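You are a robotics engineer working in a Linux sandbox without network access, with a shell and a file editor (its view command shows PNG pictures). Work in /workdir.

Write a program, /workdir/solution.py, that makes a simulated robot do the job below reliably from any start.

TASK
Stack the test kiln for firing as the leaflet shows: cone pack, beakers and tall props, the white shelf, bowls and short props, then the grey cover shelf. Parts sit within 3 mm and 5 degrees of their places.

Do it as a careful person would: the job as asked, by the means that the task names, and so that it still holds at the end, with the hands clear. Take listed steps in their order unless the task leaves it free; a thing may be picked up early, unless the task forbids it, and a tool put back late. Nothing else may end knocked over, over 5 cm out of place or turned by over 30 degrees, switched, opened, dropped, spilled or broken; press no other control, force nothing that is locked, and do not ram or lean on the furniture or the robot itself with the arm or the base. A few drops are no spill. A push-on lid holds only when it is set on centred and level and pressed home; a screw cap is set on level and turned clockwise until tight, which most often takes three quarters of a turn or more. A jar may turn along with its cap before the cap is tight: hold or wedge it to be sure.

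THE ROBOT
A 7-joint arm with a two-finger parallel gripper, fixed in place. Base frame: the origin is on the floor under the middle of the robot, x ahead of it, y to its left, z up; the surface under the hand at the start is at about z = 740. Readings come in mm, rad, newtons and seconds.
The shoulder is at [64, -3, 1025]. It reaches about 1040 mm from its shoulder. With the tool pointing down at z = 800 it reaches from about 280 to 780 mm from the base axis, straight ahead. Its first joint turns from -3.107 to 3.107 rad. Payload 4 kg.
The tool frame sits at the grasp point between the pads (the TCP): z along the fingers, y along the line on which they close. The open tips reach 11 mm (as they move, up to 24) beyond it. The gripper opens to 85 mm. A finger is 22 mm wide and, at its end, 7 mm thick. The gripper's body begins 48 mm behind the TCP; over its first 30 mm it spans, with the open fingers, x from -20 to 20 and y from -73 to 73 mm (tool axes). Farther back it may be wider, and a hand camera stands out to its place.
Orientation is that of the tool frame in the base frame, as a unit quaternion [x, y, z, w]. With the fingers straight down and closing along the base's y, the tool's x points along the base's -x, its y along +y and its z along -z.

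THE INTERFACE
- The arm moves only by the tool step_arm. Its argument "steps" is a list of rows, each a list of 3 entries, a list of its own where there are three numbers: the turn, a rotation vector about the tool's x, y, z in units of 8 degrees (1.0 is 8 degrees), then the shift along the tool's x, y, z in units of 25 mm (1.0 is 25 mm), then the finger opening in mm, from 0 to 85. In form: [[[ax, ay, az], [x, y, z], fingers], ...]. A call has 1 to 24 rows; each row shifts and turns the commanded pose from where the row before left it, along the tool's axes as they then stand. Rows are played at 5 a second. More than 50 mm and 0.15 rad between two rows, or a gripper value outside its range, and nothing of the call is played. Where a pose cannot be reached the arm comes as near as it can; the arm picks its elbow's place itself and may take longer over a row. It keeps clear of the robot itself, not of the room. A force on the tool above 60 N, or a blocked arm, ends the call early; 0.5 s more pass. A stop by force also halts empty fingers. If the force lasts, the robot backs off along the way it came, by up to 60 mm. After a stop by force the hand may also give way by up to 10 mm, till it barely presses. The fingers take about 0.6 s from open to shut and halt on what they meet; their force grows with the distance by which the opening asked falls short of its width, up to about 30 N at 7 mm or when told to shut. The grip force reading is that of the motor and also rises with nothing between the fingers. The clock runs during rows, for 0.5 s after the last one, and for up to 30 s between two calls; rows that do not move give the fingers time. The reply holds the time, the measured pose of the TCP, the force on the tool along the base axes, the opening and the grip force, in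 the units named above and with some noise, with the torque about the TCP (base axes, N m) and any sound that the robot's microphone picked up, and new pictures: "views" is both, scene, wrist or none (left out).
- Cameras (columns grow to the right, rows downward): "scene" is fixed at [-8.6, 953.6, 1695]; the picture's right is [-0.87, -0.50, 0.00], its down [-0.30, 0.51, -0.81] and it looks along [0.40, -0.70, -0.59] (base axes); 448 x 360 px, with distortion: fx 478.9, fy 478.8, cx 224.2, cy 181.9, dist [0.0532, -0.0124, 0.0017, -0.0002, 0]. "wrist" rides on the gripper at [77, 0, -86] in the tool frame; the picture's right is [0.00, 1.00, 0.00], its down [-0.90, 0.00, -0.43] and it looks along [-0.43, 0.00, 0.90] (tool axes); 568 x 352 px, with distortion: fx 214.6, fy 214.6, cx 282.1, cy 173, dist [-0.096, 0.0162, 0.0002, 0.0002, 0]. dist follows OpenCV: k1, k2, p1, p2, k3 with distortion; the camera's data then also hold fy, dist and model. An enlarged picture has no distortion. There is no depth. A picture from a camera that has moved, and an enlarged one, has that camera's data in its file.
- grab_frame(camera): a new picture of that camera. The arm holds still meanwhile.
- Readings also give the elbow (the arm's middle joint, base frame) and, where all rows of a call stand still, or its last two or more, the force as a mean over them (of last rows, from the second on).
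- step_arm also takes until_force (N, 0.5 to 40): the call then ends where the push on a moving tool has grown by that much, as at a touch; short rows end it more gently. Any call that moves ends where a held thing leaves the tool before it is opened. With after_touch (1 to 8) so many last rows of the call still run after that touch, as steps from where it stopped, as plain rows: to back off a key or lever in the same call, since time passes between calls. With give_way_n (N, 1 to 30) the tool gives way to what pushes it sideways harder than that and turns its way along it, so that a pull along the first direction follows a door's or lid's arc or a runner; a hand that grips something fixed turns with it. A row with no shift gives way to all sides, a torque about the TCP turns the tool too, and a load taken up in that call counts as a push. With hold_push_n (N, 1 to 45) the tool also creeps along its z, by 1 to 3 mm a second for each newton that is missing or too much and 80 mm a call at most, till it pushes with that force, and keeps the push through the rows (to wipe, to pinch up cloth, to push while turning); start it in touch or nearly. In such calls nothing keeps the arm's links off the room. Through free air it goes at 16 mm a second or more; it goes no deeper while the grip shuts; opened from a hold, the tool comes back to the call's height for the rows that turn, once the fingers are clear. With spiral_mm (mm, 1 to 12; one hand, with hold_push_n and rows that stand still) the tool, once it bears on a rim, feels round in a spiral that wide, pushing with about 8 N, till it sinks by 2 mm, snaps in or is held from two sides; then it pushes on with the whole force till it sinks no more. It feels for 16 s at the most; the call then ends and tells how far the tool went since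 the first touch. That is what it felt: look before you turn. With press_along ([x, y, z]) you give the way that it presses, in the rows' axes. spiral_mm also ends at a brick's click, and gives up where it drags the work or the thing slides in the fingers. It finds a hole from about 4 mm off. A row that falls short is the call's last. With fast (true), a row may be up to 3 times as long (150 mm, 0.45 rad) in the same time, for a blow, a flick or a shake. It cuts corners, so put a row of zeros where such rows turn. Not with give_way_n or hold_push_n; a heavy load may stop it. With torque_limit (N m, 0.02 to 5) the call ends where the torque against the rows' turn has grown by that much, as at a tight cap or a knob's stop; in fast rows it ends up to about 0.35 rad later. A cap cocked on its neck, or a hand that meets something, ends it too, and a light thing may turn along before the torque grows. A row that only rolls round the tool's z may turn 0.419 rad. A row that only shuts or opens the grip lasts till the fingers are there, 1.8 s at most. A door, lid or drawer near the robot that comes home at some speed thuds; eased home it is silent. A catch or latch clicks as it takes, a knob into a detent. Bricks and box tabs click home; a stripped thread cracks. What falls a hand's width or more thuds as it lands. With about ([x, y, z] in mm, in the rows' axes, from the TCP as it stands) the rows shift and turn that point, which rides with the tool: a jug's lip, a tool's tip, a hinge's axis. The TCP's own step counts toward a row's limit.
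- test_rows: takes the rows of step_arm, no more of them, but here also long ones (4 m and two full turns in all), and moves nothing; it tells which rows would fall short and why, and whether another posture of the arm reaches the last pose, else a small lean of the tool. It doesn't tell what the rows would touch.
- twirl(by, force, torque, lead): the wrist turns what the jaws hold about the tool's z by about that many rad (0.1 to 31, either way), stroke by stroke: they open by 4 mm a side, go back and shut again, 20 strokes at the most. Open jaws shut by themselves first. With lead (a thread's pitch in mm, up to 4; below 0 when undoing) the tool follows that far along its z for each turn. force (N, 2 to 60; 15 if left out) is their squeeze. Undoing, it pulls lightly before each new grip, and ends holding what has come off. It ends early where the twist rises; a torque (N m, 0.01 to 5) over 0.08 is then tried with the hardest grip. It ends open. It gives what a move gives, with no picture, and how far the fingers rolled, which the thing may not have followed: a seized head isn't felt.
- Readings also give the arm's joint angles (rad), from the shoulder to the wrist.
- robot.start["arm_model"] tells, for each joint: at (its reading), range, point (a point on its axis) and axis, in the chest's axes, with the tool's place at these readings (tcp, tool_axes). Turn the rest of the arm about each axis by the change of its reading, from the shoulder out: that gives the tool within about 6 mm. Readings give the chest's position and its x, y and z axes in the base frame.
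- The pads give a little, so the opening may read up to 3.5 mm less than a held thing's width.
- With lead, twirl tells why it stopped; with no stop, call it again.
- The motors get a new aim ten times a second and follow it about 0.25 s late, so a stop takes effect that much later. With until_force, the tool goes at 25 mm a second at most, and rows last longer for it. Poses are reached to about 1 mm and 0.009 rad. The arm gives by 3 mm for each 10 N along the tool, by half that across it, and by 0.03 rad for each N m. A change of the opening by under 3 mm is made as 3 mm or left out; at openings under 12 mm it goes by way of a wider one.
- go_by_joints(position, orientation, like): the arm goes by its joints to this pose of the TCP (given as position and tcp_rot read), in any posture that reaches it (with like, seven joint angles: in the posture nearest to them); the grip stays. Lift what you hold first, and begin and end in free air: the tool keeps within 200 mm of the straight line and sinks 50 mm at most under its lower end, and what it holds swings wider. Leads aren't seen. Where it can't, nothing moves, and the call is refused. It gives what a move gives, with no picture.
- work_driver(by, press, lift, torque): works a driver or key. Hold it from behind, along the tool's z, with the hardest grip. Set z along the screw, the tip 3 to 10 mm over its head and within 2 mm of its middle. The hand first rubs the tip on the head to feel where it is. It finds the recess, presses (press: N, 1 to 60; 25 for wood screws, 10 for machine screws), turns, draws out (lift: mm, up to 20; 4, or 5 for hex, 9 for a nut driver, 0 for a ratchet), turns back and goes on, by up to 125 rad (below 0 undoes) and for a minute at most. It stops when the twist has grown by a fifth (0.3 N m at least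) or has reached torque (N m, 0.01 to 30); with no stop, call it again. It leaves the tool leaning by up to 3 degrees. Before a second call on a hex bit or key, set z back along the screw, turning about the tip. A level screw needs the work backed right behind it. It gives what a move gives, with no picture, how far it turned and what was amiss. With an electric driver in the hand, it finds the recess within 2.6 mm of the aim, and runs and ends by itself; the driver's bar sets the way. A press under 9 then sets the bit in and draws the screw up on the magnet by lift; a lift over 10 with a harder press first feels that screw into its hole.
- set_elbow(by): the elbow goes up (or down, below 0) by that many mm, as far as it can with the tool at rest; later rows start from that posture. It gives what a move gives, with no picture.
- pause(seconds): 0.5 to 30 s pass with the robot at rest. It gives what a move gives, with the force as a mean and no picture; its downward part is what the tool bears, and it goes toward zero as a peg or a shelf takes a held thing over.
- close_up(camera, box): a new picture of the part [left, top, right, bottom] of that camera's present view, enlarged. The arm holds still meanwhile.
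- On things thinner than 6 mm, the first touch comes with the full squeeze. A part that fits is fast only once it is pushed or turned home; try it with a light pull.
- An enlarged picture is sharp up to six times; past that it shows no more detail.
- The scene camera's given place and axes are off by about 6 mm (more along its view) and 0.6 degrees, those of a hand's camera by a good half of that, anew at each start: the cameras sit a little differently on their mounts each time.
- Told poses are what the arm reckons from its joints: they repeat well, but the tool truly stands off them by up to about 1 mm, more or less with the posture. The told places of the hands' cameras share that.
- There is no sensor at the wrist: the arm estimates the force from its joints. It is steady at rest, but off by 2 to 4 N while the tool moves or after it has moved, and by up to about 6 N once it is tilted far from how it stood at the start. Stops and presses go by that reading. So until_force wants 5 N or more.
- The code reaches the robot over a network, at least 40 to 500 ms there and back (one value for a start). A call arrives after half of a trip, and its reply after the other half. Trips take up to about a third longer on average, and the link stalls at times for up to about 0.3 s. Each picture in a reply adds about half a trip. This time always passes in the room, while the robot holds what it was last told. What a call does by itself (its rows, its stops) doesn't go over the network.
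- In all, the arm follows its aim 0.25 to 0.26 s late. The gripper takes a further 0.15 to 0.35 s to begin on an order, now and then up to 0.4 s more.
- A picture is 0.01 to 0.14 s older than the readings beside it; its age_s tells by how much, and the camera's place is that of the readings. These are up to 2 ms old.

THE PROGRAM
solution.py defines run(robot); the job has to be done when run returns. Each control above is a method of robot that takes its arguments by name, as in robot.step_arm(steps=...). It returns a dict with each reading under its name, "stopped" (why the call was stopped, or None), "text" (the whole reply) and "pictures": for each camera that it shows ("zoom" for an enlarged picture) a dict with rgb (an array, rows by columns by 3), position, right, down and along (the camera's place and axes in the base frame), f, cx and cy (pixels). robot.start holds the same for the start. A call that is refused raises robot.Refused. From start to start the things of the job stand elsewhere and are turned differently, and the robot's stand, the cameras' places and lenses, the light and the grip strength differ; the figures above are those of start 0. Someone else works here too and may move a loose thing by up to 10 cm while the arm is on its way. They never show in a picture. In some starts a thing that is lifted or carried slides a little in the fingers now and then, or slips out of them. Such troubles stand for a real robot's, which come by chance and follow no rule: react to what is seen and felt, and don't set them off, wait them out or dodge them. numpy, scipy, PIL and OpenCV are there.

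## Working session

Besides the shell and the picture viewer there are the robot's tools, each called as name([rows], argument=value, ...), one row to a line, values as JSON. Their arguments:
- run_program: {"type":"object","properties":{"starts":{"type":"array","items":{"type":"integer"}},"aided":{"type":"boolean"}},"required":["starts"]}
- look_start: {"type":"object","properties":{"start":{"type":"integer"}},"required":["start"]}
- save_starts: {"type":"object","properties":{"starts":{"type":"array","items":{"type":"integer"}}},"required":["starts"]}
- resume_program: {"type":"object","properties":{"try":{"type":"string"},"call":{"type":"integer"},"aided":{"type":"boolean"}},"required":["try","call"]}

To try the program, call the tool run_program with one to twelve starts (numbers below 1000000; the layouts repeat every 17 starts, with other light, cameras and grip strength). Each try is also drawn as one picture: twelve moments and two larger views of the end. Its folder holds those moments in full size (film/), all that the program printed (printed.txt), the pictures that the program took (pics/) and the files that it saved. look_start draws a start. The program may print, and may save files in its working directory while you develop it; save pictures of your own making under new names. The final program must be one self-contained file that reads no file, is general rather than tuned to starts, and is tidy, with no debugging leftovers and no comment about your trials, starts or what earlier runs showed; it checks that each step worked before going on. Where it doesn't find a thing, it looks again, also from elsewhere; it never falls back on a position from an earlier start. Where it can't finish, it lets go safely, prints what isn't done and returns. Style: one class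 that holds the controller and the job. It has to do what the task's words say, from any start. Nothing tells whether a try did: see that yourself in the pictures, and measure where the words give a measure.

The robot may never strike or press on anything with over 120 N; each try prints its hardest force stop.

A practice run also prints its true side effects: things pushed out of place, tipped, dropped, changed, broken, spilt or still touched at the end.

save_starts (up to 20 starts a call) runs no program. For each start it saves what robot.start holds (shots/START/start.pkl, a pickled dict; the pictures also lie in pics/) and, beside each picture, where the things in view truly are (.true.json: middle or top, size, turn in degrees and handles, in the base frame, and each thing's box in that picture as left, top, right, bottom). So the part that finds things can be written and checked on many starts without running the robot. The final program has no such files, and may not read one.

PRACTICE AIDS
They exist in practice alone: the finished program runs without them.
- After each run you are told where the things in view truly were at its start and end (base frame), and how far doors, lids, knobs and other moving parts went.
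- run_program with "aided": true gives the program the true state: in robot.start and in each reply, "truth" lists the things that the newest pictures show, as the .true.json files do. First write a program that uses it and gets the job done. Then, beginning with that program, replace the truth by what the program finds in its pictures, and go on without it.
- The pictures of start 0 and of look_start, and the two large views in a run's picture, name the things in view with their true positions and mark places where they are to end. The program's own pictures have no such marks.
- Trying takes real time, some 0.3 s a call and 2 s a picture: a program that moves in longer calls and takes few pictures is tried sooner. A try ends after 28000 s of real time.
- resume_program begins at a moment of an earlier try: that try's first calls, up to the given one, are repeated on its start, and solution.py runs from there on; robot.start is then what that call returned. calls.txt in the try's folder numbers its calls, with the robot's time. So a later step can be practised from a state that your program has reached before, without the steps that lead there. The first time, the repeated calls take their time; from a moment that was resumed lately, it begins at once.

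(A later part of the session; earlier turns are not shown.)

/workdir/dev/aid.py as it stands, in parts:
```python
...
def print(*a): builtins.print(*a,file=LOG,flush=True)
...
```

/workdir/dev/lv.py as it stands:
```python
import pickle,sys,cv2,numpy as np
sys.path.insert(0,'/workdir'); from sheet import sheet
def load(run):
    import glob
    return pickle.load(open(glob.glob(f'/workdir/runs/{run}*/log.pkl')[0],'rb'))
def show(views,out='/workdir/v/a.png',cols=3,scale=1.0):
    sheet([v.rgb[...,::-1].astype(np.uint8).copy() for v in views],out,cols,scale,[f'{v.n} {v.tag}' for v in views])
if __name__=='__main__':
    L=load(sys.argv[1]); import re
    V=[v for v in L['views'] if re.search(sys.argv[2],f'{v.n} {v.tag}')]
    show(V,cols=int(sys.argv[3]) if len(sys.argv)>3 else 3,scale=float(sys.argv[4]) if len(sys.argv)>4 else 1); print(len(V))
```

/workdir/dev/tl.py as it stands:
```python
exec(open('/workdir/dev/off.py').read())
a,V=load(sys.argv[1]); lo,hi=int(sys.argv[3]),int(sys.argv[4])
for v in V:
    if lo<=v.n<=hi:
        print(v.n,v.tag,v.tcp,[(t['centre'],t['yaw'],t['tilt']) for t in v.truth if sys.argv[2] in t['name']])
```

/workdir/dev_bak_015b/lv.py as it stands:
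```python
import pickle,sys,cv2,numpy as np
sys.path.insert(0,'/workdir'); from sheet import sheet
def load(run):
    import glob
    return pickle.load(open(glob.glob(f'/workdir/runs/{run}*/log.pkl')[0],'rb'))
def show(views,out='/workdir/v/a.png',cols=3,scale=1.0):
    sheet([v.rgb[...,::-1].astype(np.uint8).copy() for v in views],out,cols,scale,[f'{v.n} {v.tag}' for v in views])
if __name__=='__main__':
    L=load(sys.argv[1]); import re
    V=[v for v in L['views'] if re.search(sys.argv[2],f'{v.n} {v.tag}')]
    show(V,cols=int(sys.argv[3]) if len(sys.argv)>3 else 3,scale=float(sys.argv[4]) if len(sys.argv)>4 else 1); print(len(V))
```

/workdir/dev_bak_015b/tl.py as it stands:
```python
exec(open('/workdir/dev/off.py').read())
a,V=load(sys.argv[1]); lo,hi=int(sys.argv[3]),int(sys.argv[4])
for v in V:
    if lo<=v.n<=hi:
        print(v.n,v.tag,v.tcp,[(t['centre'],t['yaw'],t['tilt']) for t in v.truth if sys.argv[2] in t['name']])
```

View /workdir/v/a.png

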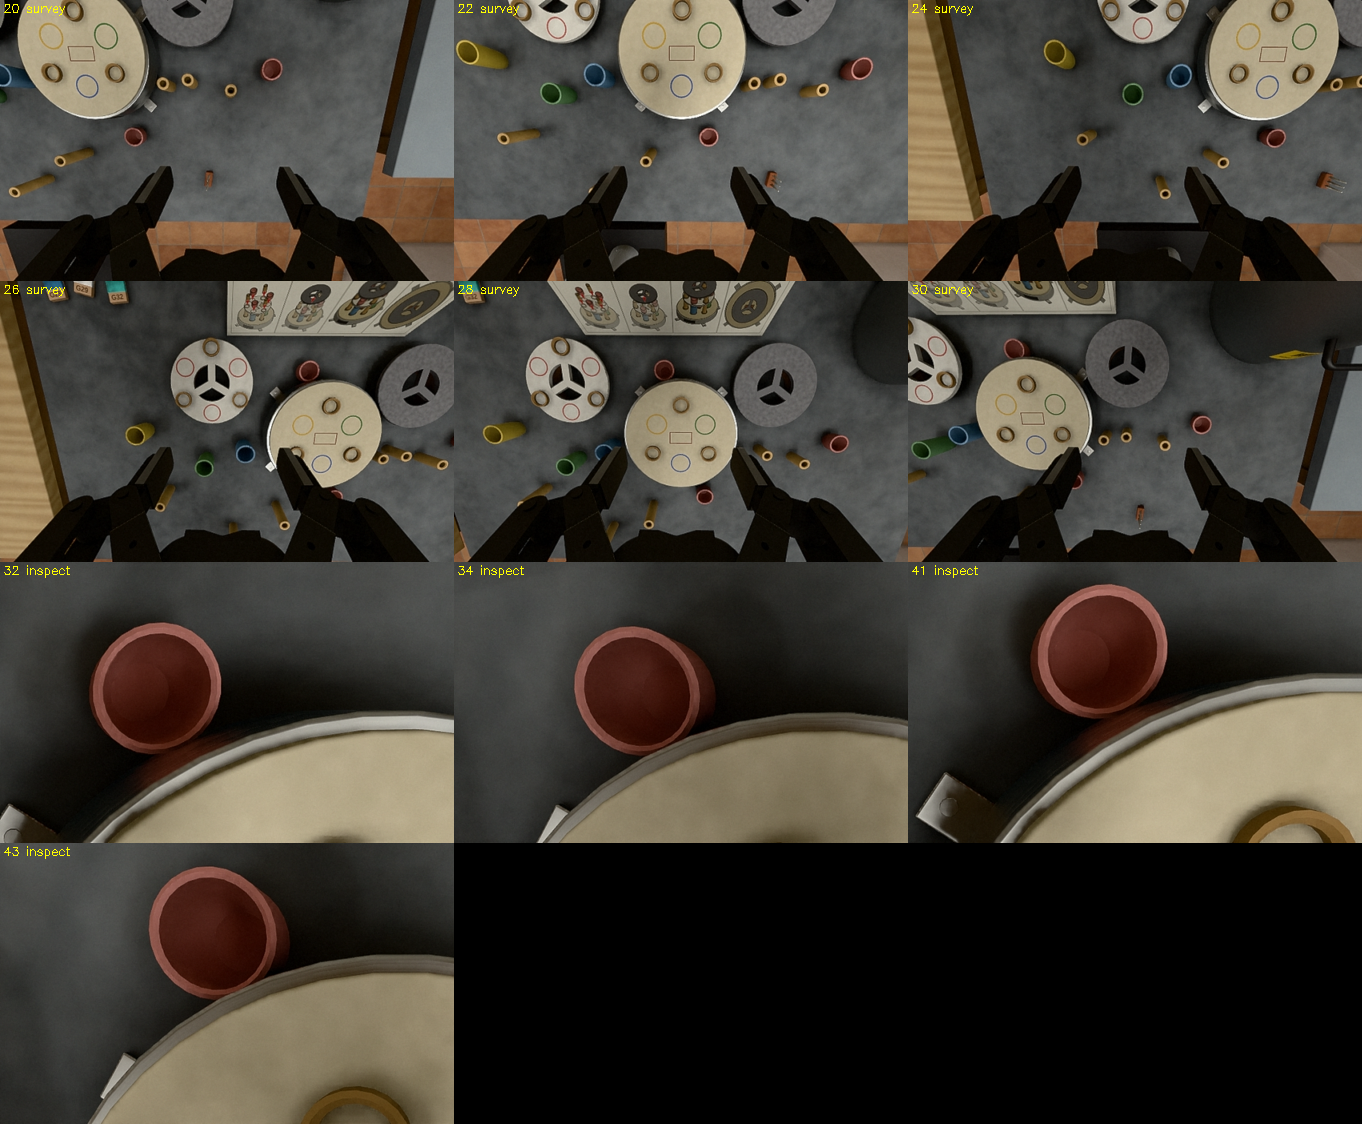

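```bash
cd /workdir; sed -n '/^260 t=/,/^419 t=/p' runs/018_start62/log.txt | grep -v 'admit False\|update survey\|update search' | grep -v 'check_stack \(tall\|short\|.*beaker\)' | cut -c1-175 | grep -v 'short prop' | head -50; python3 dev/tl.py runs/018_start62/ bowl 255 385 2>&1 | head -30
```

```text
260 t=455.4 CARRY bowl [ 455.9 -637.7  739.6] tilt 0 yaw 0 -> [ 571.8 -180.2  882.6] tilt 0
  263 update approach bowl like 0.89/1.0 moved [ 1.9 -5.8  0. ] turned [0. 0. 0.] | fit-true [ 0.7 -0.5 -0.4] tilt 0 yaw -30.0
  267 update approach bowl like 0.89/1.0 moved [0.2 0.3 0. ] turned [0. 0. 0.] | fit-true [ 0.9 -0.2 -0.4] tilt 0 yaw -30.0
  270 shut w=45.6 hand [-10.   -0.3  14.7] F=[0.2, -0.9, -0.3]
  275 held measure_held bowl like 0.88/0.0 moved [-0.1 -0.4 -0.3] turned [ 0.2 -0.1 -0.1] | fit-true [ 0.1 -1.1 -0.6] tilt 1 yaw -40.0
  276 down off [ 0.5  0.6 -0. ] F=[0.1, -0.6, 1.7] hand [-20.3   0.   15.1] J3=-0.023
  279 update carry bowl like 0.95/1.0 moved [0.3 0.5 0. ] turned [0. 0. 0.] | fit-true [ 0.1 -0.7 -0.4] tilt 0 yaw -41.0
279 t=484.5 CARRY bowl [ 411.  -639.7  739.6] tilt 0 yaw 0 -> [ 674.4 -240.   882.6] tilt 0
  282 update approach bowl like 0.95/1.0 moved [ 0.  -0.1  0. ] turned [0. 0. 0.] | fit-true [ 0.  -0.8 -0.4] tilt 0 yaw -22.0
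  285 shut w=43.5 hand [-60.  -0.   5.] F=[1.2, -0.3, 0.4]
  290 held measure_held bowl like 0.92/0.0 moved [-0.7 -0.  -0.7] turned [ 0.1  0.3 -0. ] | fit-true [-0.1 -0.8 -1.2] tilt 0 yaw 8.0
  291 down off [-0.4 -0.2  0.2] F=[0.4, -0.7, 0.1] hand [-30.2  -0.2   5.4] J3=0.094
  294 update carry bowl like 0.88/1.0 moved [ 0.3 -0.4  0. ] turned [0. 0. 0.] | fit-true [ 0.7 -0.4 -0.4] tilt 0 yaw 7.0
  300 shut w=26.0 hand [19.9 -0.2  4.9] F=[0.0, 0.9, 0.2]
  305 down off [-0.2  0.5  0.1] F=[-0.7, 0.6, 1.6] hand [-19.8  -0.3   5.1] J3=0.047
  314 shut w=25.6 hand [-40.1  -0.    0. ] F=[0.3, -0.3, 0.6]
  319 down off [ 0.4 -0.4  0. ] F=[1.2, -0.5, 0.5] hand [-9.8  0.1  0.2] J3=-0.047
  328 shut w=25.6 hand [-30.3  -0.2   0.1] F=[0.1, 0.0, -1.1]
  333 down off [ 0.3 -0.2  0.3] F=[0.6, -0.3, 0.8] hand [-19.7  -0.1   0. ] J3=-0.016
  343 update check_stack white shelf like 0.86/2.4 moved [-1.   0.1  0. ] turned [ 0.  -0.   0.3] | fit-true [ 0.4 -0.4  0.1] tilt 0 yaw -90.0
  343 update check_stack bowl like 0.96/2.9 moved [-7.4  8.2  0. ] turned [0. 0. 0.] | fit-true [ 0.7 -0.5 -0.4] tilt 0 yaw -41.0
  343 update check_stack bowl like 0.93/2.9 moved [-1.2  0.   0. ] turned [0. 0. 0.] | fit-true [-0.3 -1.1 -0.4] tilt 0 yaw -155.0
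  343 update check_stack bowl like 0.68/3.0 moved [-8.  -2.9  0. ] turned [0. 0. 0.] | fit-true [ 3.7 -0.3 -0.4] tilt 0 yaw 5.0
343 t=591.0 CARRY bowl [ 666.7 -243.3  882.6] tilt 0 yaw 30 -> [ 571.3 -180.3  882.6] tilt 0
  346 update approach bowl like 0.91/1.0 moved [-3.3 -0.2  0. ] turned [0. 0. 0.] | fit-true [ 0.4 -0.5 -0.4] tilt 0 yaw 5.0
  349 shut w=44.0 hand [-0.   0.1 -0.5] F=[0.4, -0.6, -0.3]
  353 held measure_held bowl like 0.83/0.0 moved [ 0.1  0.  -0. ] turned [-0.5 -0.2 -0. ] | fit-true [ 0.5 -0.4 -0.6] tilt 1 yaw -47.0
   CALL 354 step_arm 606.6 stopped in row 4: the force on the tool changed by as much as was asked; the commanded pos [] [572.1, -181.2, 948.6] [0.002, 0.675, 0.639, 1.314, -0
  354 down off [ 1.2 -0.9 31.7] F=[1.0, -0.3, 1.6] hand [-50.2   0.4   0.2] J3=0.639
  356 held measure_held bowl like 0.89/0.0 moved [-0.2 -0.2  0.4] turned [-0.1  0.2  0. ] | fit-true [ 0.3 -0.2 -1. ] tilt 1 yaw -47.0
   CALL 357 step_arm 615.6 stopped in row 24: the force on the tool changed by as much as was asked; the commanded po [] [572.1, -180.2, 948.4] [-0.005, 0.679, 0.632, 1.304, -
  357 down off [ 0.8  0.3 31.9] F=[0.8, -1.9, -0.1] hand [-50.2   0.4  -0.5] J3=0.632
  359 held measure_held bowl like 0.89/0.0 moved [ 0.  -0.1 -0.2] turned [-0.1  0.1 -0. ] | fit-true [ 0.6 -0.1 -0.5] tilt 1 yaw -48.0
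   CALL 360 step_arm 624.7 stopped in row 24: the force on the tool changed by as much as was asked; the commanded po [] [572.3, -181.8, 948.6] [-0.014, 0.679, 0.627, 1.304, -
  360 down off [ 1.2 -1.3 31.9] F=[0.2, -0.5, 1.6] hand [-50.2   0.8  -0.5] J3=0.627
  377 admit True bowl [ 663.7 -243.   882.6] tilt 0 yaw 0 like 0.95/2.7
  381 update inspect bowl like 0.94/2.0 moved [-0.1 -0.4  0. ] turned [0. 0. 0.] | fit-true [ 0.6 -0.4 -0.4] tilt 0 yaw 1.0
381 t=659.4 CARRY bowl [ 663.6 -243.4  882.6] tilt 0 yaw 0 -> [ 571.3 -180.3  882.6] tilt 0
  384 update approach bowl like 0.92/1.0 moved [ 0.1 -0.1  0. ] turned [0. 0. 0.] | fit-true [ 0.7 -0.4 -0.4] tilt 0 yaw 1.0
  387 shut w=43.3 hand [ 0.1 -0.1 -0. ] F=[0.3, -0.4, 0.5]
  391 held measure_held bowl like 0.81/0.0 moved [-0.1  0.  -0.2] turned [-0.5 -0.1 -0. ] | fit-true [ 0.5 -0.3 -0.4] tilt 0 yaw -50.0
   CALL 392 step_arm 675.0 stopped in row 4: the force on the tool changed by as much as was asked; the commanded pos [] [572.3, -181.3, 949.0] [-0.162, 0.632, 0.325, 1.306, -
  392 down off [ 1.4 -1.4 31.9] F=[0.3, -0.4, 1.2] hand [-50.2   0.1   0.3] J3=0.325
  394 held measure_held bowl like 0.90/0.0 moved [-0.3  0.1  0.1] turned [0.  0.4 0. ] | fit-true [ 0.4 -0.3 -0.8] tilt 0 yaw -49.0
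   CALL 395 step_arm 684.1 stopped in row 24: the force on the tool changed by as much as was asked; the commanded po [] [571.9, -180.9, 949.0] [-0.168, 0.632, 0.316, 1.304, -
  395 down off [ 0.7 -0.7 32. ] F=[0.5, -1.0, 0.2] hand [-50.2   0.4   0.2] J3=0.316
  397 held measure_held bowl like 0.90/0.0 moved [-0.1  0.2  0.1] turned [-0.1  0.1 -0. ] | fit-true [-0.1 -0.4 -0.8] tilt 0 yaw -50.0
   CALL 398 step_arm 693.3 stopped in row 24: the force on the tool changed by as much as was asked; the commanded po [] [571.5, -181.1, 948.9] [-0.171, 0.628, 0.309, 1.309, -
  398 down off [ 0.2 -0.8 32. ] F=[0.4, -2.2, 1.8] hand [-50.2   0.3   0.4] J3=0.309
  415 admit True bowl [ 664.  -244.   882.6] tilt 0 yaw 0 like 0.95/2.8
Traceback (most recent call last):
  File "/workdir/dev/tl.py", line 2, in <module>
    a,V=load(sys.argv[1]); lo,hi=int(sys.argv[3]),int(sys.argv[4])
        ~~~~^^^^^^^^^^^^^
  File "<string>", line 9, in load
IndexError: list index out of range
```

```bash
cd /workdir; python3 - <<'P'
import sys; sys.path.insert(0,'dev')
from lv import *
L=load('018_start62'); last=None
for v in L['views']:
    if 270<v.n<346:
        s=str([(t['centre'],t['yaw'],t['tilt']) for t in v.truth if 'bowl' in t['name'] and t['centre'][2]>880])
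        if s!=last: print(v.n,v.tag,s)
        last=s
show([v for v in L['views'] if v.n in (294,308,317,318,322,331,332,336,339)],cols=3,scale=.8)
P
sed -n '/^294 t=/,/^343 t=/p' runs/018_start62/log.txt | grep 'short prop\|neighb' | grep -v check_stack | cut -c1-175
```

```text
274 neighbours_unmoved [([571.0, -180.0, 929.0], -40.0, 1), ([675.0, -121.0, 899.0], -154.0, 0)]
279 carry [([572.0, -179.0, 899.0], -41.0, 0), ([675.0, -121.0, 899.0], -154.0, 0)]
289 neighbours_unmoved [([674.0, -241.0, 928.0], 8.0, 0), ([572.0, -179.0, 899.0], -41.0, 0), ([675.0, -121.0, 899.0], -154.0, 0)]
290 measure_held [([674.0, -240.0, 928.0], 8.0, 0), ([572.0, -179.0, 899.0], -41.0, 0), ([675.0, -121.0, 899.0], -154.0, 0)]
294 carry [([674.0, -240.0, 899.0], 7.0, 0), ([572.0, -179.0, 899.0], -41.0, 0), ([675.0, -121.0, 899.0], -154.0, 0)]
336 carry [([663.0, -243.0, 899.0], 5.0, 0), ([564.0, -171.0, 899.0], -41.0, 0), ([674.0, -121.0, 899.0], -155.0, 0)]
294 t=509.4 CARRY short prop [ 458.1 -115.2  739.6] tilt 0 yaw 0 -> [ 716.4 -181.2  882.6] tilt 0
  297 update approach short prop like 0.92/1.0 moved [-0. -1.  0.] turned [0. 0. 0.] | fit-true [ 0.1 -1.2 -0.4] tilt 0 yaw 145.0
  304 held measure_held short prop like 0.81/0.0 moved [-0.1 -0.5  0.3] turned [ 0.3  0.  -0.1] | fit-true [ 0.1 -0.6  0.1] tilt 1 yaw 99.0
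  308 update carry short prop like 0.85/0.8 moved [ 0.1 -0.   0. ] turned [0. 0. 0.] | fit-true [ 0.6 -0.2 -0.4] tilt 0 yaw 99.0
308 t=532.4 CARRY short prop [ 511.8 -340.2  739.6] tilt 0 yaw 0 -> [ 603.  -114.4  882.6] tilt 0
  311 update approach short prop like 0.95/1.0 moved [ 0.  -0.1  0. ] turned [0. 0. 0.] | fit-true [-0.1 -0.3 -0.4] tilt 0 yaw 128.0
  318 held measure_held short prop like 0.88/0.0 moved [-0.5 -0.7  0.2] turned [-0.1  0.1 -0. ] | fit-true [-0.7 -0.9 -0.4] tilt 0 yaw 159.0
  322 update carry short prop like 0.84/0.8 moved [ 0.6 -0.2  0. ] turned [0. 0. 0.] | fit-true [-0.4 -0.6 -0.4] tilt 0 yaw 159.0
322 t=554.6 CARRY short prop [ 604.4 -417.7  739.6] tilt 0 yaw 0 -> [ 601.9 -246.   882.6] tilt 0
  325 update approach short prop like 0.95/1.0 moved [ 0.  -0.2  0. ] turned [0. 0. 0.] | fit-true [ 0.4 -0.9 -0.4] tilt 0 yaw -55.0
  332 held measure_held short prop like 0.81/0.0 moved [-0.2 -0.1  0.2] turned [ 0.4 -0.2  0. ] | fit-true [ 0.5 -0.2 -0.6] tilt 1 yaw -46.0
  336 update carry short prop like 0.86/0.8 moved [-0.8  0.3  0. ] turned [0. 0. 0.] | fit-true [ 0.1 -0.7 -0.4] tilt 0 yaw -49.0
```

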